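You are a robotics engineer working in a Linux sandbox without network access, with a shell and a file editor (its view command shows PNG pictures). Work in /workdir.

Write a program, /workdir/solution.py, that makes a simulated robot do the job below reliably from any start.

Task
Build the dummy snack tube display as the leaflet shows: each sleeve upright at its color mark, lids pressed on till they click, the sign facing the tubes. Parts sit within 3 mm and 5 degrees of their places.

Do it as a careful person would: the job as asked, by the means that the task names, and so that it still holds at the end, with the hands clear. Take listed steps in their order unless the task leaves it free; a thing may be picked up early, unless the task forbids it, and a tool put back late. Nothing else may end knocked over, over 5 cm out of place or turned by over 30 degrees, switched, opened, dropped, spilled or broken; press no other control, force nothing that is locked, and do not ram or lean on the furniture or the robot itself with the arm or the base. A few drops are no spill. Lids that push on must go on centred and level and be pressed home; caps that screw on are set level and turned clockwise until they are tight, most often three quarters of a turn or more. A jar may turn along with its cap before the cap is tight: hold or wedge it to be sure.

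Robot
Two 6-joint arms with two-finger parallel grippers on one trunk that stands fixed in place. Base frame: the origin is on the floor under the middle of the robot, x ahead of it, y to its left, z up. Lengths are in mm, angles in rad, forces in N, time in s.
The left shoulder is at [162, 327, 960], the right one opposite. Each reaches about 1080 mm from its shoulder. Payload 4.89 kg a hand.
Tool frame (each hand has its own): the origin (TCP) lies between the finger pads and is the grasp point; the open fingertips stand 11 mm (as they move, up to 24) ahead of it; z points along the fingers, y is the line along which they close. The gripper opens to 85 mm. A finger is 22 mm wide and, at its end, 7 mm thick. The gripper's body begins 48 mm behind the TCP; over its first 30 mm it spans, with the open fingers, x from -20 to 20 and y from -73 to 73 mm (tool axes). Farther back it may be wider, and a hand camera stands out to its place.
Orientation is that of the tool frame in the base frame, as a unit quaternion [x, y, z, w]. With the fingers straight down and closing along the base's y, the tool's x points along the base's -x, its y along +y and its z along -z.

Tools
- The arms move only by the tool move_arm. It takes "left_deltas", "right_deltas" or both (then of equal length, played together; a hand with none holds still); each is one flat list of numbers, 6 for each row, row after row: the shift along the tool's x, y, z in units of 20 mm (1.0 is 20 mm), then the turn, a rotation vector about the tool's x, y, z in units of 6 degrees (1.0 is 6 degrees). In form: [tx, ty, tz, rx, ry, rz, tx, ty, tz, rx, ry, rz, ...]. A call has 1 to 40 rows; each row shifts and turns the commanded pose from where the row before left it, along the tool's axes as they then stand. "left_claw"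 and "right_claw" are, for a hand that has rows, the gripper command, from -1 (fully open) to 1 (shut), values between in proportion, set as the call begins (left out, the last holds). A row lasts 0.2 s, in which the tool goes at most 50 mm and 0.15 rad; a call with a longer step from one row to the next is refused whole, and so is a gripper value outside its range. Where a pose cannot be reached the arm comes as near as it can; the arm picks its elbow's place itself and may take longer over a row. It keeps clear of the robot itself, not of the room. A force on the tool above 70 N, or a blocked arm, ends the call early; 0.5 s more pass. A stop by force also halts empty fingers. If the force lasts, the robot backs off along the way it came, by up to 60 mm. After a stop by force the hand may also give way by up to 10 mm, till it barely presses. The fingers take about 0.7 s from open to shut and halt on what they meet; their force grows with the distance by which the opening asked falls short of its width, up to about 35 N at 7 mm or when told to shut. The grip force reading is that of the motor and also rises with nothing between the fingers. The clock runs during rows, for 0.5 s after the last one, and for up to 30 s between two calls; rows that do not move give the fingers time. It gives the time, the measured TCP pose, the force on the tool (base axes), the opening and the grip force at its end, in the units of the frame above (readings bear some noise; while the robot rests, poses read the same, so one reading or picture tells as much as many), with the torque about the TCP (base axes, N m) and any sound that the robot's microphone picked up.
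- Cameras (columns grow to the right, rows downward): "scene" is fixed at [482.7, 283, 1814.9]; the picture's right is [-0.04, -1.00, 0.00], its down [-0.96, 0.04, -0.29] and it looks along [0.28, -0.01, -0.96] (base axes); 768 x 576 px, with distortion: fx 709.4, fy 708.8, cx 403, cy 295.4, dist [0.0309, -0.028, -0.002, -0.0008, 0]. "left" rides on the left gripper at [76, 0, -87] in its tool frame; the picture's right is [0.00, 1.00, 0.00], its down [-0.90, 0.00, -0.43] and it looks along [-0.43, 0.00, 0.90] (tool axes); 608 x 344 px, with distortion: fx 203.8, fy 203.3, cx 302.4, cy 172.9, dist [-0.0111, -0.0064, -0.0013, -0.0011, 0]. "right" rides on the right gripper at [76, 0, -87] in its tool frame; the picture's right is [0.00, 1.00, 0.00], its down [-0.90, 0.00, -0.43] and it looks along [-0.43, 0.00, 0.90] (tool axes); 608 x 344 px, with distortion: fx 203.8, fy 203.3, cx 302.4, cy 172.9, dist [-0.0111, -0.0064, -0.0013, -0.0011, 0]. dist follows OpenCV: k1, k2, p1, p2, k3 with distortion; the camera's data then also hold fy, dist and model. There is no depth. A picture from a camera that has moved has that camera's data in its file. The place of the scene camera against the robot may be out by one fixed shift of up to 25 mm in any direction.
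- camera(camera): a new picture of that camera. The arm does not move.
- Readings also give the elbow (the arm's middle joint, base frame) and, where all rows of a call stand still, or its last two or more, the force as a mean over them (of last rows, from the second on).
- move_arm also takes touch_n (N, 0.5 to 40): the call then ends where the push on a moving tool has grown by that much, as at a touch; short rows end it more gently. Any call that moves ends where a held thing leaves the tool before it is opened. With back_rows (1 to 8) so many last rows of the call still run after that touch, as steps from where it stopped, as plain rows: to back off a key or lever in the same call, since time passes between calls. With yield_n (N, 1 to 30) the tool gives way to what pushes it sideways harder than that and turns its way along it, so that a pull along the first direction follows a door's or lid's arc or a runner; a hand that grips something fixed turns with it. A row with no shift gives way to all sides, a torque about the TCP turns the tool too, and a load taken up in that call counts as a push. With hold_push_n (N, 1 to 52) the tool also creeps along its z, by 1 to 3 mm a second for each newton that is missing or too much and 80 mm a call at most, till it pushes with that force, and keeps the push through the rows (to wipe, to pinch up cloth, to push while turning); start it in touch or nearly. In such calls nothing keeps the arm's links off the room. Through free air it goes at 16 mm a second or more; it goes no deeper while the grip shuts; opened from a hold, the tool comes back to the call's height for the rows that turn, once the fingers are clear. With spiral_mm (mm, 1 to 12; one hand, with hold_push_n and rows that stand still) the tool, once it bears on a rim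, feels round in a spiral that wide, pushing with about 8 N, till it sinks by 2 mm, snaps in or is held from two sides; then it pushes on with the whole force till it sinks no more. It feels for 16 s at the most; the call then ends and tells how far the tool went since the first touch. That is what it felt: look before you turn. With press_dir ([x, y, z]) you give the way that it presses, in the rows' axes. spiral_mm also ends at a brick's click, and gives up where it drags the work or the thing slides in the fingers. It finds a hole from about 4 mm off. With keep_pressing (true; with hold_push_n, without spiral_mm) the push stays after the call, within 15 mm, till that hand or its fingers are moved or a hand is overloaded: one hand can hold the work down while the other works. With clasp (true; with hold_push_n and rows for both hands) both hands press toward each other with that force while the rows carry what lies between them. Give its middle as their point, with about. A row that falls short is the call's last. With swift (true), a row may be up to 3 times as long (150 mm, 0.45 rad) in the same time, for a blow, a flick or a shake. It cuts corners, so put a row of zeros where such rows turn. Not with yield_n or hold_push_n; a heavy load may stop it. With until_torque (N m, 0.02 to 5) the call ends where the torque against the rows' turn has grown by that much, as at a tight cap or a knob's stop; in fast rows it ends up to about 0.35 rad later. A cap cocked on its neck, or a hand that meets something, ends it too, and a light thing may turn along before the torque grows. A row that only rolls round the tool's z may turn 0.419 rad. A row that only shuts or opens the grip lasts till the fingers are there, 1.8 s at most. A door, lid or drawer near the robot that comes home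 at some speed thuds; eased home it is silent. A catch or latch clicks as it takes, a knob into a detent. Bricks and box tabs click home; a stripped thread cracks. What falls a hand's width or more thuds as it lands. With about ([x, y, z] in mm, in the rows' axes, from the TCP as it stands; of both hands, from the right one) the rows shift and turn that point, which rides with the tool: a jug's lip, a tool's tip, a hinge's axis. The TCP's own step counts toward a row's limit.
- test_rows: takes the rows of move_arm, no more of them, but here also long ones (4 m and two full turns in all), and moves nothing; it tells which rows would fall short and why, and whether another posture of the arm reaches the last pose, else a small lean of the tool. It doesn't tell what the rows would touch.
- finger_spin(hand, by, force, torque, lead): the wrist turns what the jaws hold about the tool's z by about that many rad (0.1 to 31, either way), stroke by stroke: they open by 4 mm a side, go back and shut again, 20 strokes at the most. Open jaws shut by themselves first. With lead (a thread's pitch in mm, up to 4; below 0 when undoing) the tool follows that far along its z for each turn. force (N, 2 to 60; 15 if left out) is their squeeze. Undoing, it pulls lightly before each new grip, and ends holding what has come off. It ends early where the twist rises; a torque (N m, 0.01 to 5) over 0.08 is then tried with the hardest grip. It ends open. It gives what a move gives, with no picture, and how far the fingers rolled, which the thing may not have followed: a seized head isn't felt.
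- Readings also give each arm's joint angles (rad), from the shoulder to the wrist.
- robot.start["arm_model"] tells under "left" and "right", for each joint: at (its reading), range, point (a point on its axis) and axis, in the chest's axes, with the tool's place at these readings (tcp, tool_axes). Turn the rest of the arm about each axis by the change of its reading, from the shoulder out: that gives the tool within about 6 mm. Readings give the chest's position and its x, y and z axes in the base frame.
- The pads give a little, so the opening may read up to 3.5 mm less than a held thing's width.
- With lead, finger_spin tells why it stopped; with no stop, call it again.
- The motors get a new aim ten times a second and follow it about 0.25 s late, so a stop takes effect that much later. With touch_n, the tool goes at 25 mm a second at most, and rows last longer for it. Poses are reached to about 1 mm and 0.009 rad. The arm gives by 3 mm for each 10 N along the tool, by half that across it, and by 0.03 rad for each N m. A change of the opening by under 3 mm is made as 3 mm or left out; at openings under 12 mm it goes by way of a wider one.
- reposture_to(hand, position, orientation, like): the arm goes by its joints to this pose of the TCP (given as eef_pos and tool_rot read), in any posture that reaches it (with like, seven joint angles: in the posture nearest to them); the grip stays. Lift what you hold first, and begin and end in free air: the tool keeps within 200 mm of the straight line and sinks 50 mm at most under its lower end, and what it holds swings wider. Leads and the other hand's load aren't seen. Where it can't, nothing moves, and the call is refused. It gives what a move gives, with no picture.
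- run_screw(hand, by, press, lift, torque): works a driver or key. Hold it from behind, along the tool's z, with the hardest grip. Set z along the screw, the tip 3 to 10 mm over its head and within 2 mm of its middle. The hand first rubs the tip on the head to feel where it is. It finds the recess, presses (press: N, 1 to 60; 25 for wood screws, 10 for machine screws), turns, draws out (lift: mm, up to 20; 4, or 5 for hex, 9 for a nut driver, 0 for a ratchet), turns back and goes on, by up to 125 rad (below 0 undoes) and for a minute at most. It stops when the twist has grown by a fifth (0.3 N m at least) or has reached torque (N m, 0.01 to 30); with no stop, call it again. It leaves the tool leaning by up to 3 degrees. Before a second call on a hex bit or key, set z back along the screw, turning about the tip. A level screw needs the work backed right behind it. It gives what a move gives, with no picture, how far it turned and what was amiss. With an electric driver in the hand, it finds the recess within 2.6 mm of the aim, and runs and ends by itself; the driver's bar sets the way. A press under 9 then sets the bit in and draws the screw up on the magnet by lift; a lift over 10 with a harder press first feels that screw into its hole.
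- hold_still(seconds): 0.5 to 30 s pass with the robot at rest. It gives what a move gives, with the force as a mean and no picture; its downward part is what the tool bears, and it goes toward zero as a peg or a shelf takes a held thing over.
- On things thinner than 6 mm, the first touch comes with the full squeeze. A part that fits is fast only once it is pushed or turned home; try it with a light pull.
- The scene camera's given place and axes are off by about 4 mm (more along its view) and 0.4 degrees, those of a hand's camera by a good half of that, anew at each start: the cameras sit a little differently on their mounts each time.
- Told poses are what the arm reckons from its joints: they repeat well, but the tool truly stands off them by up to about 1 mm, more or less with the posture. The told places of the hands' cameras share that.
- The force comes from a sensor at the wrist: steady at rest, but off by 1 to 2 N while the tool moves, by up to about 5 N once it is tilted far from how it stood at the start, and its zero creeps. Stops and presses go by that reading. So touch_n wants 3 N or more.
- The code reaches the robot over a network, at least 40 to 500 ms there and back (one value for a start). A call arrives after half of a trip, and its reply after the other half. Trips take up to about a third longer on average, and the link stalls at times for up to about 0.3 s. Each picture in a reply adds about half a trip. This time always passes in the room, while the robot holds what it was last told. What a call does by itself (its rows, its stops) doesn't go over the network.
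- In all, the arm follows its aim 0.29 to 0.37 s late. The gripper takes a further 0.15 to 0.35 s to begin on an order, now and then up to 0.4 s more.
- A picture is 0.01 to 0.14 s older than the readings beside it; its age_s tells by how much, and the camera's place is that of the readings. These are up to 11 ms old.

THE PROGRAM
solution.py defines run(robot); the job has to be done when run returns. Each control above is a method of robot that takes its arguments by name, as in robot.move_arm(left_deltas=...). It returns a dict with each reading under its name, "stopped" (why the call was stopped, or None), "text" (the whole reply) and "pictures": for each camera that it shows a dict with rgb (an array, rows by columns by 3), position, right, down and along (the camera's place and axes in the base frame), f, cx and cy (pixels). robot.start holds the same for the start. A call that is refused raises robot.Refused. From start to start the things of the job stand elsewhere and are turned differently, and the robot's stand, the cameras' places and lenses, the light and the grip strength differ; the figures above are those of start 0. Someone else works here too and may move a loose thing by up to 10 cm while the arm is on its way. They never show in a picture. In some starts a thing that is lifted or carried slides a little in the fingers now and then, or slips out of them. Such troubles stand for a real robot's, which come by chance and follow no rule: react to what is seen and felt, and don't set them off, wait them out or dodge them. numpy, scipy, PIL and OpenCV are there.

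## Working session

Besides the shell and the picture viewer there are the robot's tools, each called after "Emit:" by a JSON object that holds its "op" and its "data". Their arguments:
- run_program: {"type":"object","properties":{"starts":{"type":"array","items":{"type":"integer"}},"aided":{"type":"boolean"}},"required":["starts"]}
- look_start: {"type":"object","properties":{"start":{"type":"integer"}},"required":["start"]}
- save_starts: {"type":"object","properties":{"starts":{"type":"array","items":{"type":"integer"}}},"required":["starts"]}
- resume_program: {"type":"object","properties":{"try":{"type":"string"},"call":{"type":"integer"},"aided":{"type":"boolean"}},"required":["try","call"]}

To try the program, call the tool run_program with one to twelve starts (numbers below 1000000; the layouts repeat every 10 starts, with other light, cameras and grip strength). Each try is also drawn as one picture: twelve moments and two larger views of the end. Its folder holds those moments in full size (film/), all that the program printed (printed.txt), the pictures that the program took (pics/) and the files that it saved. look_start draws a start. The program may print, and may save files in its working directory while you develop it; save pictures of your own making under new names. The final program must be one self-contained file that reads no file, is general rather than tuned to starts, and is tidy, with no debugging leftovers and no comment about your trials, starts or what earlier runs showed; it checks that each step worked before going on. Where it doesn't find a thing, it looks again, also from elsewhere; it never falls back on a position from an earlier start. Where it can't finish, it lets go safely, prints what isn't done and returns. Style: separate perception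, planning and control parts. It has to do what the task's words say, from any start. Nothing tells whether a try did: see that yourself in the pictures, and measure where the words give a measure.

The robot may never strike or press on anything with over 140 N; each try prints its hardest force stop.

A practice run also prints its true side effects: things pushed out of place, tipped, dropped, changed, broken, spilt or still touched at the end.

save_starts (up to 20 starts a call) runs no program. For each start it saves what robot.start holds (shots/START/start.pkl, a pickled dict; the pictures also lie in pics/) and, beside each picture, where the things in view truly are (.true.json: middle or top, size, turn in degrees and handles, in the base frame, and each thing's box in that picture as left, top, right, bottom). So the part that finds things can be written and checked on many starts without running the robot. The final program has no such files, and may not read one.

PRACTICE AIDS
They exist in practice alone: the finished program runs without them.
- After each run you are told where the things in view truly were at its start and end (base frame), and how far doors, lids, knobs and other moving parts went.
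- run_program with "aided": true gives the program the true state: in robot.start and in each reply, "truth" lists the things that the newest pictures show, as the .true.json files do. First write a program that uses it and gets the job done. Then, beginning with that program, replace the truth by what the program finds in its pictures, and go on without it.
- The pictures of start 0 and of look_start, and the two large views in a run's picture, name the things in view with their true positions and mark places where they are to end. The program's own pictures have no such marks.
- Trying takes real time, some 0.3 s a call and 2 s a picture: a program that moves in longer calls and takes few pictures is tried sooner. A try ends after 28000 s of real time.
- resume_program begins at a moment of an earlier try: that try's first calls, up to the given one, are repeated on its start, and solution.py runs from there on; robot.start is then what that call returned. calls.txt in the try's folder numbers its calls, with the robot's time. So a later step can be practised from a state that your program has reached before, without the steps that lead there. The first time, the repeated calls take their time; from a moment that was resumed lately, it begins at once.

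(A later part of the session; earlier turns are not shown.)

```bash
cd /workdir/dev; cat p1_see.py
```

```text
# ======================================================================================
# Perception
# ======================================================================================

ANY_TINT = (0.0, 0.0, 0.0)
BRIGHT = (0.58, 0.58, 0.58)
DARK = (-0.58, -0.58, -0.58)
YELLOW = (0.55, 0.55, -0.63)
WARM = (0.71, 0.0, -0.71)
PINK = (0.71, -0.71, 0.0)
HUES = {"yellow": (42, 72, 0.18), "wood": (16, 54, 0.24), "green": (85, 170, 0.3), "pink": (300, 358, 0.3),
        "blue": (198, 245, 0.35)}     # from, to (degrees) and the least saturation
SLIVER = 0.015      # the angle under which a face's two edges run together


def camera_frame(picture):
    axes = np.array([picture["right"], picture["down"], picture["along"]], float).T
    return Frame(np.array(picture["position"], float), Rotation.from_matrix(axes).as_matrix())


@dataclass
class Calibration:
    """A camera's true frame in the told one, and by how much what it shows may still be out."""
    slack: float
    correction: Frame = ORIGIN


class View:
    """One picture with its camera."""

    def __init__(self, picture, calibration):
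        self.told, self.calibration = camera_frame(picture), calibration
        self.frame = self.told @ calibration.correction
        self.focal = np.array([picture["f"], picture.get("fy", picture["f"])], float)
        self.middle = np.array([picture["cx"], picture["cy"]], float)
        self.dist = np.array(picture.get("dist", np.zeros(5)), float)
        self.rgb = cv2.GaussianBlur(np.asarray(picture["rgb"], np.float32), (0, 0), 0.6)
        self.size = np.array(self.rgb.shape[1::-1])
        self.robot_depth = np.full(self.rgb.shape[:2], np.inf, np.float32)

    @cached_property
    def colors(self):
        """For each name of a colour, the pixels that have it."""
        hue, saturation, value = cv2.split(cv2.cvtColor(self.rgb / 255, cv2.COLOR_RGB2HSV))
        grey = saturation < 0.3
        dull = value[grey & (value > 0.1) & (value < 0.62) & np.isinf(self.robot_depth)]
        table = np.median(dull) if dull.size else 0.4
        found = {name: (hue > low) & (hue < high) & (saturation > least) & (value > 0.12)
                 for name, (low, high, least) in HUES.items()}
        glaring = value > 0.92
        found["wood"] &= (hue < 42) | (glaring & (saturation < 0.5))
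        found["yellow"] &= (saturation > 0.5) | (value > 0.75)
        wood, white = found["wood"], grey & (value > 1.5 * table)
        bore = (wood & (value < 1.6 * table)) | (value < 0.5 * table)
        found.update({"grey": grey, "pale": grey & (value > 1.05 * table), "white": white, "table": grey & ~white,
                      "lit wood": wood & (value > table), "no wood": ~wood, "glare": grey & (value > 0.97),
                      "tube": np.logical_or.reduce([found[name] for name in COLORS] + [bore]),
                      "print": found["pink"] | found["yellow"] | wood})
        return found

    @cached_property
    def grain(self):
        """How clearly the picture changes along one direction, as the cosine and sine of twice its angle."""
        dx, dy = (cv2.Sobel(self.rgb, cv2.CV_32F, *order) / 8 for order in ((1, 0), (0, 1)))
        xx, yy, xy = (cv2.GaussianBlur(product.sum(-1), (0, 0), 0.8) for product in (dx * dx, dy * dy, dx * dy))
        return np.stack([xx - yy, 2 * xy], -1) / (xx + yy + 10.0 ** 2)[..., None]

    def lens(self, local):
        """Pixels of points given in the camera's frame."""
        flat = local[..., :2] / np.maximum(local[..., 2:], 5.0)
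        x, y = flat[..., 0], flat[..., 1]
        k1, k2, p1, p2, k3 = self.dist
        r2 = np.minimum(x * x + y * y, 4.0)
        gain = 1 + r2 * (k1 + r2 * (k2 + r2 * k3))
        near = r2 < 4.0
        bent = np.stack([x * gain + near * (2 * p1 * x * y + p2 * (r2 + 2 * x * x)),
                         y * gain + near * (p1 * (r2 + 2 * y * y) + 2 * p2 * x * y)], -1)
        return bent * self.focal + self.middle

    def pixels(self, points):
        return self.lens(self.frame.to_local(points))

    def error(self, places):
        """How well this picture tells the place of what stands there."""
        rays = self.frame.p - places
        return self.calibration.slack + 0.7 * (rays ** 2).sum(-1) / (self.focal[0] * np.maximum(rays[..., 2], 10))

    def inside(self, pixels, margin=2):
        return ((pixels >= margin) & (pixels <= self.size - 1 - margin)).all(-1)

    def at(self, image, pixels):
        """An image's values at the nearest pixels."""
        whole = np.clip(np.rint(pixels), 0, self.size - 1).astype(int)
        return image[whole[..., 1], whole[..., 0]]

    def _cover(self, depth, points, distance):
        local = self.frame.to_local(points)
        local = local[local[:, 2] > 10]
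        if len(local) >= 3:
            hull = cv2.convexHull(np.rint(np.clip(self.lens(local), -4000, 4000)).astype(np.int32))
            x, y, w, h = cv2.boundingRect(hull)
            window = depth[max(y, 0):max(y + h, 0), max(x, 0):max(x + w, 0)]
            if window.size:
                mask = np.zeros(window.shape, np.uint8)
                cv2.fillConvexPoly(mask, hull - (max(x, 0), max(y, 0)), 1)
                window[(mask > 0) & (window > distance)] = distance

    def mask_robot(self, balls):
        """Marks what the robot hides, given as balls (x, y, z, radius)."""
        angles = np.arange(10) * np.pi / 5
        for *centre, radius in balls:
            ray = centre - self.frame.p
            if np.linalg.norm(ray) > radius + 10:
                side = unit(np.cross(ray, self.frame.R[:, 0]))
                ring = np.outer(np.cos(angles), side) + np.outer(np.sin(angles), unit(np.cross(ray, side)))
                self._cover(self.robot_depth, centre + 1.08 * radius * ring, np.linalg.norm(ray) - radius - 80)

    def depth_of(self, things):
        """For each pixel, how far away the robot or the nearest of these things is."""
        depth = self.robot_depth.copy()
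        for thing in things:
            if thing.kind != "stand":
                self._cover(depth, thing.surface(), np.linalg.norm(thing.centre - self.frame.p))
        return cv2.erode(depth, np.ones((5, 5), np.uint8))

    def unhidden(self, local, depth):
        pixels = self.lens(local)
        return (self.inside(pixels) & (local[..., 2] > 20)
                & (np.linalg.norm(local, axis=-1) < self.at(depth, pixels)))

    def find_edges(self, pixels, normals, tints, reach):
        """Looks along each normal for an edge whose inner side has more of the tint.

        Returns the edges' offsets in pixels, their strengths and how much brighter their inner sides are.
        """
        steps = np.arange(-math.ceil(2 * reach) - 2, math.ceil(2 * reach) + 3) / 2
        along = normals[:, ::-1] * [1, -1]
        profile = 0.0
        for aside in (-1.0, 0.0, 1.0):
            samples = (pixels + aside * along)[:, None] + steps[:, None] * normals[:, None]
            profile = profile + cv2.remap(self.rgb, samples.astype(np.float32), None, cv2.INTER_CUBIC,
                                          borderMode=cv2.BORDER_REPLICATE) / 3
        fall = profile[:, :-2] - profile[:, 2:]
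        contrast = np.linalg.norm(fall, axis=-1)
        tinted = np.maximum(np.einsum("nsc,nc->ns", fall, tints) - 1.0, 0)
        strength = np.where(tints.any(1)[:, None], np.sqrt(tinted * contrast), contrast)
        before, here, after = strength[:, :-2], strength[:, 1:-1], strength[:, 2:]
        places = steps[2:-2]
        merit = np.where((here >= before) & (here > after) & (here > 4),
                         np.sqrt(np.abs(here)) * np.exp(-(places / reach) ** 2), 0)
        rows, best = np.arange(len(pixels)), merit.argmax(1)
        a, b, c = before[rows, best], here[rows, best], after[rows, best]
        offsets = places[best] + 0.25 * np.clip((c - a) / np.maximum(2 * b - a - c, 1e-6), -1, 1)
        return offsets, np.where(merit[rows, best] > 0, b, 0.0), fall[rows, best + 1].mean(-1)


@dataclass
class Outline:
    """Points on a thing's edges in its own frame, each with the edge's direction, the way out
    of the thing, the tint of its inner side and whether it is in sight."""
    points: np.ndarray
    tangents: np.ndarray
    outward: np.ndarray
    tints: np.ndarray
    in_sight: np.ndarray

    @staticmethod
    def joined(pieces):
        """Each piece is a tuple of the five fields, broadcast to (eyes, points)."""
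        columns = [[np.broadcast_to(value, piece[4].shape + (3,)) for value in piece[:4]] + [piece[4]]
                   for piece in pieces]
        return Outline(*(np.concatenate(column, axis=1) for column in zip(*columns)))

    def first(self, keep):
        """The kept points of the first eye."""
        return Outline(*(value[0][keep] for value in vars(self).values()))


def ring_edge(eyes, count, radius, z, upper, lower, tint, crease=None, below=None):
    """A round edge between two faces, whose normals rise by the given degrees.

    The tint holds where the edge is a contour. Where both faces are in sight, the edge is left
    out unless its upper side's tint is given as the crease, and the face below is no mere sliver.
    """
    angles = (np.arange(count) + 0.5) * 2 * np.pi / count
    radial = np.stack([np.cos(angles), np.sin(angles), 0 * angles], 1)
    points = radius * radial + z * UP
    rays = eyes[:, None] - points

    def normal(degrees):
        return math.cos(math.radians(degrees)) * radial + math.sin(math.radians(degrees)) * UP

    over, under = (rays * normal(upper)).sum(-1), (rays * normal(lower)).sum(-1)
    both, in_sight = (over > 0) & (under > 0), (over > 0) != (under > 0)
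    if crease:
        in_sight |= both & (under * (below or 1e3) > SLIVER * (rays ** 2).sum(-1))
    middle = (upper + lower) / 2
    return (points, np.cross(UP, radial), np.where(both[..., None], normal(middle - 90), normal(middle)),
            np.where(both[..., None], crease or tint, tint), in_sight)


def side_edges(eyes, count, radius, low, high, tint):
    """The two lines along which a cylinder's side turns away from the eye."""
    distance = np.hypot(eyes[:, 0], eyes[:, 1])
    spread = np.arccos(np.clip(radius / np.maximum(distance, 1e-6), 0, 1))
    angles = np.arctan2(eyes[:, 1], eyes[:, 0])[:, None] + spread[:, None] * np.repeat([-1, 1], count)
    radial = np.stack([np.cos(angles), np.sin(angles), 0 * angles], -1)
    heights = np.tile(low + (high - low) * (np.arange(count) + 0.5) / count, 2)
    in_sight = np.broadcast_to((distance > 1.3 * radius)[:, None], angles.shape)
    return radius * radial + heights[:, None] * UP, UP, radial, tint, in_sight


def line_edge(eyes, spacing, a, b, outward, tint, face=UP, unless=None):
    """A straight edge of a face. It is left out where the face across it (unless) shows as a sliver."""
    a, b, face = np.array(a, float), np.array(b, float), np.array(face, float)
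    count = max(1, round((np.linalg.norm(b - a) - 4) / spacing))
    points = (a + b) / 2 + np.outer((np.arange(count) + 0.5) / count - 0.5, b - a - 4 * unit(b - a))
    rays = eyes[:, None] - points
    in_sight = unit(rays) @ face > 0.08
    if unless:
        width = (rays @ np.array(outward, float)) * unless / (rays ** 2).sum(-1)
        in_sight &= (width < 0) | (width > SLIVER)
    return points, unit(b - a), np.array(outward, float), tint, in_sight


def rectangle_edges(eyes, spacing, middle, half, z, tint, sides=(0, 1, 2, 3), unless=None):
    corners = [(middle[0] + sx * half[0], middle[1] + sy * half[1], z)
               for sx, sy in ((-1, -1), (1, -1), (1, 1), (-1, 1), (-1, -1))]
    outward = [(0, -1, 0), (1, 0, 0), (0, 1, 0), (-1, 0, 0)]
    return [line_edge(eyes, spacing, corners[i], corners[i + 1], outward[i], tint, unless=unless) for i in sides]


def face_edges(eyes, spacing, kind, side, tint, stripe=0.0):
    """The edges of a card's front (side -1) or back below a stripe along its top, the bottom one first."""
    width, thickness, height = np.array(BOXES[kind]) - stripe * UP
    corners = [(x * width / 2, side * thickness / 2, z * height) for x, z in ((-1, 0), (1, 0), (1, 1), (-1, 1), (-1, 0))]
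    outward = [(0, 0, -1), (1, 0, 0), (0, 0, 1), (-1, 0, 0)]
    return [line_edge(eyes, spacing, a, b, out, tint, (0, side, 0)) for a, b, out in zip(corners, corners[1:], outward)]


def outline(kind, eyes, density=1.0, aloft=False):
    """The edges of a kind of thing, as seen from each of some places in its own frame.

    The sides of weights and lids mirror what is below, so other edges show when they are aloft.
    """
    n, spacing = round(64 * density), 3.0 / density
    if kind in SHAPES:
        radius, top = SHAPES[kind].radius, SHAPES[kind].height
    if kind == "weight":
        pieces = [ring_edge(eyes, n, radius, DISC_HEIGHT, 90, 0, ANY_TINT, ANY_TINT),
                  ring_edge(eyes, n if aloft else n // 2, KNOB_TOP_RADIUS, top, 90, 40, ANY_TINT, ANY_TINT),
                  ring_edge(eyes, n, radius, 0.0, -18 if aloft else -90, -90, ANY_TINT, ANY_TINT),
                  side_edges(eyes, n // 16, KNOB_RADIUS, DISC_HEIGHT, top - 3, ANY_TINT)]
    elif kind == "core":
        pieces = [ring_edge(eyes, n, CORE_TOP_RADIUS, top, 90, 30, WARM, ANY_TINT),
                  ring_edge(eyes, n, radius, top - CORE_TAPER, 30, 0, WARM, BRIGHT, top),
                  ring_edge(eyes, n, radius, 0.0, 0, -90, WARM),
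                  ring_edge(eyes, n // 2, CORE_BORE, 0.0, -90, -90, BRIGHT, BRIGHT),
                  side_edges(eyes, n // 4, radius, 0.0, top - CORE_TAPER, WARM)]
    elif kind == "sleeve":
        pieces = [ring_edge(eyes, n, radius, top, 90, 0, ANY_TINT, ANY_TINT),
                  ring_edge(eyes, n, SLEEVE_BORE, top, 90, 90, DARK, DARK),
                  ring_edge(eyes, n, radius - 0.8, SLEEVE_BAND, 0, 0, DARK, DARK, top),
                  side_edges(eyes, n // 4, radius, SLEEVE_BAND, top, ANY_TINT)]
    elif kind == "lid":
        pieces = [ring_edge(eyes, n, radius, top, 90, 0, YELLOW, *((ANY_TINT,) if aloft else (BRIGHT, top))),
                  ring_edge(eyes, n, radius, 0.0, -12 if aloft else 0, -90, YELLOW),
                  side_edges(eyes, n // 16, radius, 0.0, top, YELLOW)]
    elif kind == "stand":
        pieces = rectangle_edges(eyes, spacing, (0, 0), STAND_HALF, STAND_HEIGHT, BRIGHT, unless=STAND_HEIGHT)
        pieces += rectangle_edges(eyes, spacing, (0, SLOT_Y), SLOT_HALF, STAND_HEIGHT, DARK)
        for x in POCKET_X:
            pieces += rectangle_edges(eyes, spacing, (x, MARK_Y), MARK_HALF, STAND_HEIGHT, DARK, (1, 2, 3))
    elif kind == "leaflet":
        pieces = face_edges(eyes, 3 * spacing, kind, -1, BRIGHT)
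    elif kind == "sign":
        pieces = face_edges(eyes, spacing, kind, -1, PINK, SIGN_STRIPE) + face_edges(eyes, spacing, kind, 1, ANY_TINT)
        pieces += rectangle_edges(eyes, spacing, (0, 0), (SIGN_HALF, BOXES[kind][1] / 2), SIGN_HEIGHT, BRIGHT, (0, 2))
    elif kind == "rest":
        pieces = rectangle_edges(eyes, spacing, (0, 0), REST_HALF, REST_HEIGHT, WARM)
        pieces = [piece[:4] + (piece[4] & (piece[0][:, 1] * eyes[:, 1:2] > -3000),) for piece in pieces]
        for side in (-1, 1):
            pieces += [(piece[0] + REST_FLOOR * UP,) + piece[1:4] + (piece[4] | (np.abs(unit(eyes)[:, 1:2]) < 0.1),)
                       for piece in face_edges(eyes, 2 * spacing, "sign", side, ANY_TINT)[1:]]
    return Outline.joined(pieces)


class Sighting:
    """The edges of one thing in one view, found near where they are expected, but for those that are in a socket."""

    def __init__(self, view, kind, depth, socket=None, aloft=False):
        self.view, self.kind, self.depth, self.socket, self.aloft = view, kind, depth, socket, aloft

    def search(self, pose, reach):
        """The pose is the thing's frame in the camera's."""
        edges = outline(self.kind, pose.inverse().p[None], aloft=self.aloft)
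        local = pose.to_world(edges.points[0])
        sunk = self.socket is not None and self.socket.distance(self.view.frame.to_world(local)) < 1
        edges = edges.first(edges.in_sight[0] & self.view.unhidden(local, self.depth) & np.logical_not(sunk))
        self.points = edges.points
        pixels = self.view.lens(pose.to_world(edges.points))
        normals = unit(self.view.lens(pose.to_world(edges.points + 0.2 * edges.tangents)) - pixels)[:, ::-1] * [1, -1]
        out = self.view.lens(pose.to_world(edges.points + 0.2 * edges.outward)) - pixels
        self.normals = normals * np.where((normals * out).sum(1) < 0, -1, 1)[:, None]
        offsets = strengths = brighter = np.zeros(0)
        if len(pixels):
            offsets, strengths, brighter = self.view.find_edges(pixels, self.normals, edges.tints, reach)
        self.glow = np.tanh(brighter / 30)
        self.found = pixels + offsets[:, None] * self.normals
        self.trust = strengths ** 2 / (strengths ** 2 + 12.0 ** 2)

    def errors(self, pose, glow=0.0):
        """In pixels along the normals. Bright things look wider by the glow."""
        return ((self.view.lens(pose.to_world(self.points)) - self.found) * self.normals).sum(1) + glow * self.glow


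@dataclass
class Fit:
    values: np.ndarray
    spread: np.ndarray      # what is left of each value's uncertainty
    match: float            # the share of the edges in sight that were found where they belong
    count: int


def adjust(sightings, model, spread, reaches=(4.0, 2.5, 1.5, 1.5), start=None):
    """Fits values, each near zero within its spread, so that the edges meet those in the pictures.

    For the values, the model gives each sighting's (pose, glow).
    """
    spread = np.array(spread, float)
    values = np.zeros(len(spread)) if start is None else np.array(start, float)

    def errors(at):
        return np.concatenate([s.errors(*placed) for s, placed in zip(sightings, model(at))])

    for reach in reaches:
        for sighting, (pose, _) in zip(sightings, model(values)):
            sighting.search(pose, reach)
        trust, error = np.concatenate([s.trust for s in sightings]), errors(values)
        slopes = np.stack([(errors(values + 0.01 * step) - error) * 100 for step in np.diag(spread)], 1)
        move = np.zeros(len(spread))
        for scale in np.array([0.6, 0.4, 0.3, 0.3]) * reach:
            weights = 1.5 * trust / (1 + ((error + slopes @ move) / scale) ** 2) ** 2
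            information = slopes.T @ (weights[:, None] * slopes) + np.eye(len(spread))
            move = -np.linalg.solve(information, slopes.T @ (weights * error) + values / spread)
        values = values + move * spread
    match = (trust * (np.abs(errors(values)) < 0.8)).sum() / max(len(trust), 1)
    return Fit(values, spread * np.sqrt(np.diag(np.linalg.inv(information))), match, len(trust))


@dataclass
class Probe:
    """Points of a thing, in its own frame, that show a colour, if they are seen from their side."""
    points: np.ndarray
    color: str
    facing: tuple = (0, 0, 0)
    least_cosine: float = -1.0


def probes(kind):
    if kind == "stand":
        around = np.r_[grid((-152, 152), (-40, 0, 40), [12]), grid((-110, -40, 40, 110), (-77, 77), [12])]
        return [Probe(grid((-128, -44, 44, 128), (-38, 0, 32), [STAND_HEIGHT]), "white"), Probe(around, "table")]
    if kind == "leaflet":
        row = np.linspace(-198, 198, 9)
        return [Probe(np.r_[grid(row, [0], [12]), grid((-200, 200), [0], (60, 110, 160, 210))], "white"),
                Probe(np.r_[grid(row, [-10], [-12]), grid((-224, 224), [0], (10, 40))], "table")]
    if kind == "rest":
        around = np.r_[grid((-74, 74), (-20, 20), [12]), grid((-45, 0, 45), (-44, 44), [12])]
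        halves = [Probe(grid((-52, -18, 18, 52), [18 * side], [REST_HEIGHT]), "wood", (0, side, 0), -0.03)
                  for side in (-1, 1)]
        return halves + [Probe(around, "no wood"),
                         Probe(grid((-88, 0, 88), [0], (35, 100, 170)), "print", (0, -1, 0), 0.15),
                         Probe(grid((-88, 0, 88), [0], (35, 100, 170)), "grey", (0, 1, 0), 0.15)]
    radius, top = SHAPES[kind].radius, SHAPES[kind].height
    ring = 0.7 * radius * np.array([heading(angle) for angle in np.arange(6) * np.pi / 3])
    if kind == "weight":
        return [Probe(ring + DISC_HEIGHT * UP, "pale")]
    color = {"core": "lit wood", "sleeve": "tube", "lid": "yellow"}[kind]
    return [Probe(np.r_[ring + (top - 3) * UP, ring + 0.4 * top * UP], color)]


def color_scores(view, kind, places, axes, depth, glare=False):
    """For each place, how well the picture's colours suit a thing that stands there.

    The axes hold for all places, or there are some for each. With glare, washed-out pixels suit too.
    """
    scores = np.ones(len(places))
    for probe in probes(kind):
        local = view.frame.to_local(places[:, None] + probe.points @ np.swapaxes(axes, -1, -2))
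        seen, pixels = view.unhidden(local, depth), view.lens(local)
        suits = view.at(view.colors[probe.color], pixels) | (glare and view.at(view.colors["glare"], pixels))
        share = (suits & seen).sum(1) / np.maximum(seen.sum(1), 0.6 * len(probe.points))
        facing = (unit(view.frame.p - places) * (axes @ probe.facing)).sum(-1) > probe.least_cosine
        scores *= np.where(facing, share, 1.0)
    return scores


def edge_scores(view, kind, places, axes, depth, aloft=False):
    """The same for the directions of the picture's edges. Also gives the share of the outline in sight."""
    scores, shares = [], []
    for some in np.array_split(np.arange(len(places)), len(places) // 1500 + 1):
        own = axes if axes.ndim == 2 else axes[some]
        edges = outline(kind, ((view.frame.p - places[some])[:, None] @ own)[:, 0], 0.4, aloft)
        to_camera = np.swapaxes(own, -1, -2) @ view.frame.R
        local = view.frame.to_local(places[some])[:, None] + edges.points @ to_camera
        pixels = view.lens(local)
        x, y = np.moveaxis(unit(view.lens(local + 0.3 * edges.tangents @ to_camera) - pixels), -1, 0)
        seen = edges.in_sight & view.unhidden(local, depth)
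        grain = view.at(view.grain, pixels)
        agreement = ((y * y - x * x) * grain[..., 0] - 2 * x * y * grain[..., 1]) * seen
        count = np.maximum(edges.in_sight.sum(1), 1)
        scores.append(agreement.sum(1) / np.maximum(seen.sum(1), 0.6 * count))
        shares.append(seen.sum(1) / count)
    return np.concatenate(scores), np.concatenate(shares)


def find(view, kind, ground, depth, tilt=0.0, count=4):
    """The likeliest frames of a kind of thing that rests on some of the ground's points, with their scores."""
    is_round = kind in SHAPES
    step = {"leaflet": 0.04, "stand": 0.07, "rest": 0.1}.get(kind, 0.17)
    yaws = [0.0] if is_round and abs(math.sin(tilt)) < 0.1 else np.arange(0, 2 * np.pi, step)
    pixels = view.pixels(ground + Thing(kind, resting(kind, np.zeros(3), 0.0, tilt)).centre)
    nearby = cv2.blur(view.colors[probes(kind)[0].color].astype(np.float32), (21, 21))
    ground = ground[view.inside(pixels, -20) & (view.at(nearby, pixels) > 0.1)]
    tries = []
    for yaw in yaws:
        origin = resting(kind, np.zeros(3), yaw, tilt)
        colors = color_scores(view, kind, ground + origin.p, origin.R, depth)
        likely = colors > 0.35
        edges = edge_scores(view, kind, ground[likely] + origin.p, origin.R, depth)[0]
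        tries.append(np.c_[colors[likely] * (0.2 + edges), ground[likely], np.full(len(edges), yaw)])
    tries = np.vstack(tries)
    found = []
    while len(tries) and len(found) < count:
        best = tries[tries[:, 0].argmax()]
        tries = tries[np.linalg.norm(tries[:, 1:3] - best[1:3], axis=1) > (30 if is_round else 70)]
        found.append(climb(view, kind, best[1:4], best[4], tilt, depth, len(yaws) > 1 and step))
    return sorted(found, key=lambda pair: -pair[0])


def climb(view, kind, place, yaw, tilt, depth, yaw_step):
    """Betters a rough place and yaw on ever finer grids. Returns (score, frame)."""
    turns = (0, np.pi) if kind in ("stand", "rest") else (0,)
    for size in (4.0, 2.0, 1.0) if kind not in SHAPES else (1.5, 0.7):
        places, tries = place + grid(*[np.arange(-3, 4) * size] * 2, [0]), []
        for angle in yaw + np.add.outer(turns, np.arange(-3, 4) * yaw_step * size / 8 if yaw_step else [0]).ravel():
            origin = resting(kind, np.zeros(3), angle, tilt)
            scores = (edge_scores(view, kind, places + origin.p, origin.R, depth)[0]
                      * np.sqrt(color_scores(view, kind, places + origin.p, origin.R, depth)))
            tries.append((scores.max(), scores.argmax(), angle))
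        score, index, yaw = max(tries)
        place = places[index]
    return score, resting(kind, place, yaw, tilt)


def swarm(views, depths, kind, centres, directions):
    """Breeds guesses at a round part's middle and axis toward what suits several views. Returns its best frame."""
    random, half = np.random.default_rng(0), SHAPES[kind].height / 2
    for scatter in (9.0, 7.0, 5.0, 4.0, 3.0, 2.0, 1.5, 1.0, 0.0):
        axes = axes_along(directions)
        places = centres - half * axes[..., 2]
        colors = sum(color_scores(view, kind, places, axes, depth) for view, depth in zip(views, depths))
        likely = np.argsort(-colors)[:700]
        edges = sum(edge_scores(view, kind, places[likely], axes[likely], depth)[0] for view, depth in zip(views, depths))
        best = likely[np.argsort(-colors[likely] * (0.25 + edges / len(views)))[:35]]
        parents = np.resize(best, 700)
        noise = random.normal(0, scatter, (700, 6)) * random.random((700, 1)) * (np.arange(700) >= len(best))[:, None]
        centres, directions = centres[parents] + noise[:, :3], axes[parents, :, 2] + noise[:, 3:] / 30
    return Frame(places[best[0]], axes[best[0]])
```

```bash
cd /workdir/dev; sed -n 1,330p p2_plan.py
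```

```text
# ======================================================================================
# Planning
# ======================================================================================

FLIP = np.diag([-1.0, 1.0, -1.0])


def tool_frames(poses):
    """Places and axes for rows of (x, y, z, yaw, lean, roll).

    With all angles zero the fingers point down and the hand's camera looks along +x. The lean
    is about the closing line: above zero it lowers the camera, below zero it raises it.
    """
    poses = np.atleast_2d(poses)
    axes = Rotation.from_euler("ZYX", poses[:, 3:] * [1, -1, 1]).as_matrix() @ FLIP
    return poses[:, :3], axes


def tool_frame(place, yaw, lean=0.0, roll=0.0):
    places, axes = tool_frames(np.r_[place, yaw, lean, roll])
    return Frame(places[0], axes[0])


def tool_pose(frame):
    return np.r_[frame.p, Rotation.from_matrix(frame.R @ FLIP).as_euler("ZYX") * [1, -1, 1]]


LINK_RADII = np.array([50.0, 66.0, 66.0, 66.0, 50.0, 50.0, 50.0, 75.0])


class Arm:
    """Kinematics of one arm in its elbow-up posture; the left arm mirrors the right one."""

    def __init__(self, name, start):
        model = start["arm_model"][name]
        point, axis = np.array(model["point"]), np.array(model["axis"])
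        across = axis[1]
        wrist = point[6] + axis[6] * ((point[5] - point[6]) @ axis[6])

        def span(a, b):
            return np.linalg.norm(b - a - across * ((b - a) @ across))

        self.name = name
        self.mount = np.array(start["chest position"]) + point[0]
        self.mirror = np.array([1.0, -np.sign(point[0][1]), 1.0])
        self.upper, self.fore = span(point[1], point[3]), span(point[3], point[4])
        self.longest = self.upper + self.fore - 4.0
        self.offset = abs((wrist - point[0]) @ across)
        self.link = np.linalg.norm(wrist - point[5])
        self.tool = np.linalg.norm(np.array(model["tcp"]) - wrist)
        self.roll_limit = model["range"][6][1]

    def solve(self, places, axes):
        """For each pose: the reach to spare (mm; below zero it fails), the last joint, the links."""
        z, x = axes[:, :, 2] * self.mirror, axes[:, :, 0] * self.mirror
        wrist = (places - self.mount) * self.mirror - self.tool * z
        far = np.maximum(np.hypot(wrist[:, 0], wrist[:, 1]), self.offset + 1)
        swing = np.arctan2(wrist[:, 1], wrist[:, 0]) - np.arcsin(self.offset / far)
        out = np.stack([np.cos(swing), np.sin(swing), 0 * swing], 1)
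        across = np.cross(UP, out)
        link = unit(np.cross(z, across))
        knee = wrist - self.link * link
        hinge = knee - self.offset * across
        r, h = (hinge * out).sum(1), hinge[:, 2]
        span = np.hypot(r, h)
        bend = np.arccos(np.clip((span ** 2 + self.upper ** 2 - self.fore ** 2) / (2 * span * self.upper), -1, 1))
        rise = np.arctan2(h, r) + bend
        elbow = self.upper * (np.cos(rise)[:, None] * out + np.sin(rise)[:, None] * UP)
        roll = np.arctan2(-(np.cross(z, link) * x).sum(1), -(link * x).sum(1))
        spare = np.minimum.reduce([
            self.longest - span, span - 230.0, r - 120.0,
            500 * (self.roll_limit - 0.07 - np.abs(roll)),
            500 * (0.85 - np.abs((z * across).sum(1))),
            500 * (1.3 - np.abs(swing))])
        links = np.stack([wrist + 55 * z, wrist, knee, hinge, 0.75 * hinge + 0.25 * elbow,
                          0.5 * (hinge + elbow), 0.25 * hinge + 0.75 * elbow, elbow], 1)
        return spare, roll, links * self.mirror + self.mount

    def body(self, tool, opening):
        """The arm and its hand as balls in the base frame."""
        links = np.vstack([self.solve(tool.p[None], tool.R[None])[2][0], self.mount])
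        along = np.linspace(0, len(links) - 1, 41)
        columns = [np.interp(along, np.arange(len(links)), column) for column in (*links.T, np.r_[LINK_RADII, 70.0])]
        return np.vstack([np.stack(columns, 1), tool.carry(hand_balls(opening))])

    def parked(self, bearing=0.6, distance=380.0):
        """A tool frame high and near the mount, swung outward by the bearing."""
        return tool_frame(self.mount + distance * heading(-bearing * self.mirror[1]) + 140 * UP, 0.0)

    def bearing(self, place):
        return math.atan2(place[1] - self.mount[1], place[0] - self.mount[0])

    def to_polar(self, pose):
        """(distance, bearing, z, yaw, lean, roll) about the mount, the yaw as the wrist can reach it."""
        distance, bearing = math.dist(pose[:2], self.mount[:2]), self.bearing(pose)
        roll = self.solve(*tool_frames(pose))[1][0]
        middle = bearing - self.mirror[1] * roll
        return np.r_[distance, bearing, pose[2], middle + wrap(pose[3] - middle), pose[4:]]

    def from_polar(self, polar):
        poses = np.array(np.atleast_2d(polar), float)
        distance, bearing = poses[:, 0].copy(), poses[:, 1].copy()
        poses[:, 0] = self.mount[0] + distance * np.cos(bearing)
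        poses[:, 1] = self.mount[1] + distance * np.sin(bearing)
        return poses


def part_balls(kind):
    """A part as balls in its own frame."""
    if kind == "sign":
        points = np.r_[grid(np.linspace(-96, 96, 13), [0], [4]), grid(np.linspace(-96, 96, 7), [0], (35, 70, 105, 140, 176))]
        return np.c_[points, np.full(len(points), 4.0)]
    shape = SHAPES[kind]
    levels = np.linspace(5, shape.height - 5, 4) if shape.height > 40 else [5.0]
    points = [(shape.radius - 5) * heading(angle) + z * UP for angle in np.arange(10) * np.pi / 5 for z in levels]
    return np.c_[points + [5 * UP], np.full(len(points) + 1, 5.5)]


@dataclass(eq=False)
class Body:
    """Balls (x, y, z, radius) in the base frame that are in an arm's way."""
    balls: np.ndarray

    def surface(self):
        return np.r_[self.balls[:, :3] - self.balls[:, 3:], self.balls[:, :3] + self.balls[:, 3:]]

    def distance(self, points):
        """With some room to spare, as the robot keeps its arms well apart."""
        return (cdist(points, self.balls[:, :3]) - 1.4 * self.balls[:, 3]).min(1) - 5.0


FAR = 45.0          # gaps beyond this are not told apart
YAWS = np.radians(np.arange(0, 360, 10))
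CAMERA_AIM = unit(np.array([-0.25, 0.0, 0.97]))     # the middle of what the fingers leave free


def arches(a, b):
    """Ways between two polar poses that go up, across and down; the later ones turn the hand near the mount."""
    for distance, z in itertools.product((None, 520.0, 400.0), max(a[2], b[2]) + np.arange(50, 260, 40)):
        rise, fall = ([end, np.r_[end[:2], z, end[3:]]] + [np.r_[distance, end[1], z, end[3], 0, 0]] * bool(distance)
                      for end in (a, b))
        yield rise + fall[::-1]


def cheapest_route(points, costs, passable):
    """The points on a route from the first to the second. Only the legs of the likeliest routes are checked."""
    checked = np.zeros(costs.shape, bool)
    for _ in range(300):
        before = dijkstra(costs, indices=1, return_predecessors=True)[1]
        if before[0] < 0:
            break
        route = [0]
        while route[-1] != 1:
            route.append(before[route[-1]])
        for i, j in zip(route, route[1:]):
            if not checked[i, j] and not passable(points[[i, j]]):
                costs[i, j] = costs[j, i] = 0
                break
            checked[i, j] = checked[j, i] = True
        else:
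            return list(points[route])
    return None


class Planner:
    """Checks poses and finds ways for one arm among obstacles. From a step's third attempt on, its choices vary."""

    def __init__(self, arm, world, obstacles, attempt=0):
        self.arm, self.world, self.attempt = arm, world, attempt
        self.obstacles = {thing: (thing.surface().min(0), thing.surface().max(0)) for thing in obstacles}
        self.random = np.random.default_rng(attempt)

    def without(self, *things):
        return Planner(self.arm, self.world, [thing for thing in self.obstacles if thing not in things], self.attempt)

    def whim(self, count):
        return np.clip(self.attempt - 1, 0, 3) * self.random.random(count)

    def check(self, places, axes, balls):
        """For each pose: the reach to spare, the least gap to any thing, and each ball's height over the table."""
        spare, _, links = self.arm.solve(places, axes)
        centres = np.concatenate([np.einsum("nij,bj->nbi", axes, balls[:, :3]) + places[:, None], links], 1)
        radii = np.broadcast_to(np.r_[balls[:, 3], LINK_RADII], centres.shape[:2])
        heights = centres[..., 2] - radii - self.world.table_z
        low, high = centres - (radii + FAR)[..., None], centres + (radii + FAR)[..., None]
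        least, most = low.min((0, 1)), high.max((0, 1))
        gaps = np.full(radii.shape, FAR)
        for thing, (thing_low, thing_high) in self.obstacles.items():
            if (least < thing_high).all() and (most > thing_low).all():
                near = ((low < thing_high) & (high > thing_low)).all(-1)
                gaps[near] = np.minimum(gaps[near], thing.distance(centres[near]) - radii[near])
        return spare, gaps.min(1), heights

    def rate(self, choices, balls):
        """For each choice, a list of tool frames: the least reach to spare and the least gap.

        The fingertips may come down to the table.
        """
        frames = list(itertools.chain(*choices))
        spare, gaps, heights = self.check(np.array([f.p for f in frames]), np.array([f.R for f in frames]), balls)
        heights[:, :len(balls)] += 12.0 * (balls[:, 3] <= 4)
        gaps = np.minimum(gaps, heights.min(1))
        return spare.reshape(len(choices), -1).min(1), gaps.reshape(len(choices), -1).min(1)

    def sees(self, eye, target):
        """Whether nothing stands between a place and the surroundings of a target."""
        line = np.linspace(eye, target + 45 * unit(eye - target), 40)
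        return all(thing.distance(line).min() > 6 for thing in self.obstacles)

    def _sample(self, corners, step):
        """Poses along polar corners; each corner comes twice, so that the arm does not cut it."""
        pieces = []
        for a, b in zip(corners, corners[1:]):
            change = np.abs(b - a)
            length = np.linalg.norm([change[0], change[1] * max(a[0], b[0]), change[2]])
            count = max(1, math.ceil(max(length / step, np.linalg.norm(change[3:]) / min(0.125, step / 200))))
            pieces.append(np.linspace(a, b, count + 1))
        return self.arm.from_polar(self._within_reach(np.vstack(pieces)))

    def _within_reach(self, polar):
        """Draws polar poses in toward the mount as far as the arm's length asks."""
        polar = np.array(polar)
        for _ in range(4):
            links = self.arm.solve(*tool_frames(self.arm.from_polar(polar)))[2]
            beyond = np.linalg.norm(links[:, 3] - self.arm.mount, axis=1) - self.arm.longest
            if beyond.max() <= -0.2:
                break
            polar[:, 0] -= np.where(beyond > -0.2, 1.1 * (beyond + 0.5), 0)
        return polar

    def _waypoints(self, a, b, lowest):
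        """Polar poses through which a way from a to b may lead."""
        random = np.random.default_rng(self.attempt)
        top = max(a[2], b[2])
        points = []
        for end in (a, b):
            for z in {a[2], b[2], top + 30, top + 70, top + 130, top + 200}:
                points += [np.r_[distance, end[1], z, turned[3:]] for turned in (a, b)
                           for distance in (end[0], end[0] - 130, 470.0)]
        for share in random.uniform(-0.1, 1.1, 260):
            point = a + share * (b - a)
            point[3:] = (a + np.clip(share + random.normal(0, 0.3), 0, 1) * (b - a))[3:]
            point[:2] += random.normal(0, (90, 0.12))
            point[2] = random.choice([lowest, lowest + 24, random.uniform(lowest, top + 120)])
            point[3] += random.normal(0, 0.25)
            point[4] *= random.choice([1.0, 1.0, 0.5, 0.0])
            points.append(point)
        return self._within_reach(points)

    def way(self, start, goal, balls, margin, floor, keep_low=False):
        """Polar corners of a free way between two tool frames, or None.

        All balls stay the floor's height over the table. With keep_low the way rather leads round
        things than over them, so that a part that slips out has not far to fall.
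        """
        a, b = self.arm.to_polar(tool_pose(start)), self.arm.to_polar(tool_pose(goal))
        ends = np.array([start.p, goal.p])
        end_spare, end_gaps, end_heights = self.check(ends, np.array([start.R, goal.R]), balls)
        end_heights = end_heights.min(1)

        def free(poses):
            places, axes = tool_frames(poses)
            spare, gaps, heights = self.check(places, axes, balls)
            away = np.linalg.norm(places[:, None] - ends, axis=-1)
            return ((spare >= np.minimum(0, (end_spare - 0.5 + 0.1 * away).min(1)))
                    & (gaps >= np.minimum(margin, (end_gaps - 1 + 0.2 * away).min(1)))
                    & (heights.min(1) >= np.minimum(floor, (end_heights - 1 + 0.5 * away).min(1))))

        def passable(corners):
            poses = self._sample(corners, 12.0)
            return free(poses).all() and np.abs(np.diff(self.arm.solve(*tool_frames(poses))[1])).max() < 1

        if not keep_low and passable([a, b]):
            return [a, b]
        lowest = (ends[:, 2] - end_heights).max() + floor + 4
        points = self._waypoints(a, b, lowest)
        points = np.vstack([a, b, points[free(self.arm.from_polar(points))]])

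        def lengths(some):
            poses = self.arm.from_polar(some) * [1, 1, 1, 90, 120, 120]
            dearness = 1 + keep_low * np.clip((poses[:, 2] - lowest) / 35, 0, 3)
            return cdist(poses, poses) * (dearness[:, None] + dearness) / 2

        short_legs = cheapest_route(points, lengths(points) ** 2 + 3000, passable)
        if short_legs:
            points = np.array([a, b] + short_legs[1:-1])
            return cheapest_route(points, lengths(points) + 25, passable) or short_legs
        return next(filter(passable, arches(a, b)), None)

    def frames_along(self, corners, step):
        return [Frame(p, R) for p, R in zip(*tool_frames(self._sample(corners, step)))][1:]

    def viewpoints(self, target, distance, cost, margin):
        """The three cheapest tool frames from which the hand's camera has a free view of a target."""
        angles = grid(YAWS, np.arange(-5, 5) * 0.2, [0])
        axes = tool_frames(np.c_[np.zeros_like(angles), angles])[1]
        places = target - axes @ (HAND_CAMERA.p + distance * CAMERA_AIM)
        spare, gaps, heights = self.check(places, axes, hand_balls(85.0))
        good = np.flatnonzero((spare > 12) & (gaps >= margin) & (heights.min(1) > self.world.headroom()))
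        costs = [cost(*angles[i, :2], axes[i] @ CAMERA_AIM) for i in good] + 0.3 * self.whim(len(good))
        tools = (Frame(places[i], axes[i]) for i in good[costs.argsort()])
        return list(itertools.islice((tool for tool in tools if self.sees(tool.to_world(HAND_CAMERA.p), target)), 3))

    def costs(self, choices, balls, least_gap):
        """What each choice of tool frames costs for being tight or far; infinite where it can't be done."""
        costs = np.full(len(choices), np.inf)
        downward = [i for i, (tool, *_) in enumerate(choices) if tool.R[2, 2] < -0.2 and abs(tool.R[2, 1]) < 0.5]
        if downward:
            spare, gaps = self.rate([choices[i] for i in downward], balls)
            tightness = 2.0 * np.maximum(least_gap + 9 - gaps, 0) + 0.3 * (FAR - gaps) + 0.8 * np.maximum(14 - spare, 0)
            costs[downward] = np.where((spare > 1) & (gaps > least_gap), tightness, np.inf)
        return costs + 12 * self.whim(len(costs))


def posed_like(yaw, lean=0.0):
    """The cost of a viewpoint that should have this yaw and lean."""
    return lambda its_yaw, its_lean, _: abs(wrap(its_yaw - yaw)) + 3 * abs(its_lean - lean)


def looking_along(yaw, *directions):
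    """The cost of a viewpoint that should look one of these ways, with the hand not far from this yaw."""
    return lambda its_yaw, its_lean, aim: (np.linalg.norm(aim - unit(np.array(directions)), axis=1).min()
                                           + 0.15 * abs(its_lean) + 0.06 * abs(wrap(its_yaw - yaw)))


def search_targets(world):
    """Places for a hand's camera to look at, each with a turn of the hand: first where a thing was last seen."""
    middle = world.stand.frame.p
    first = middle if world.last_seen is None else np.r_[world.last_seen[:2], world.table_z]
```

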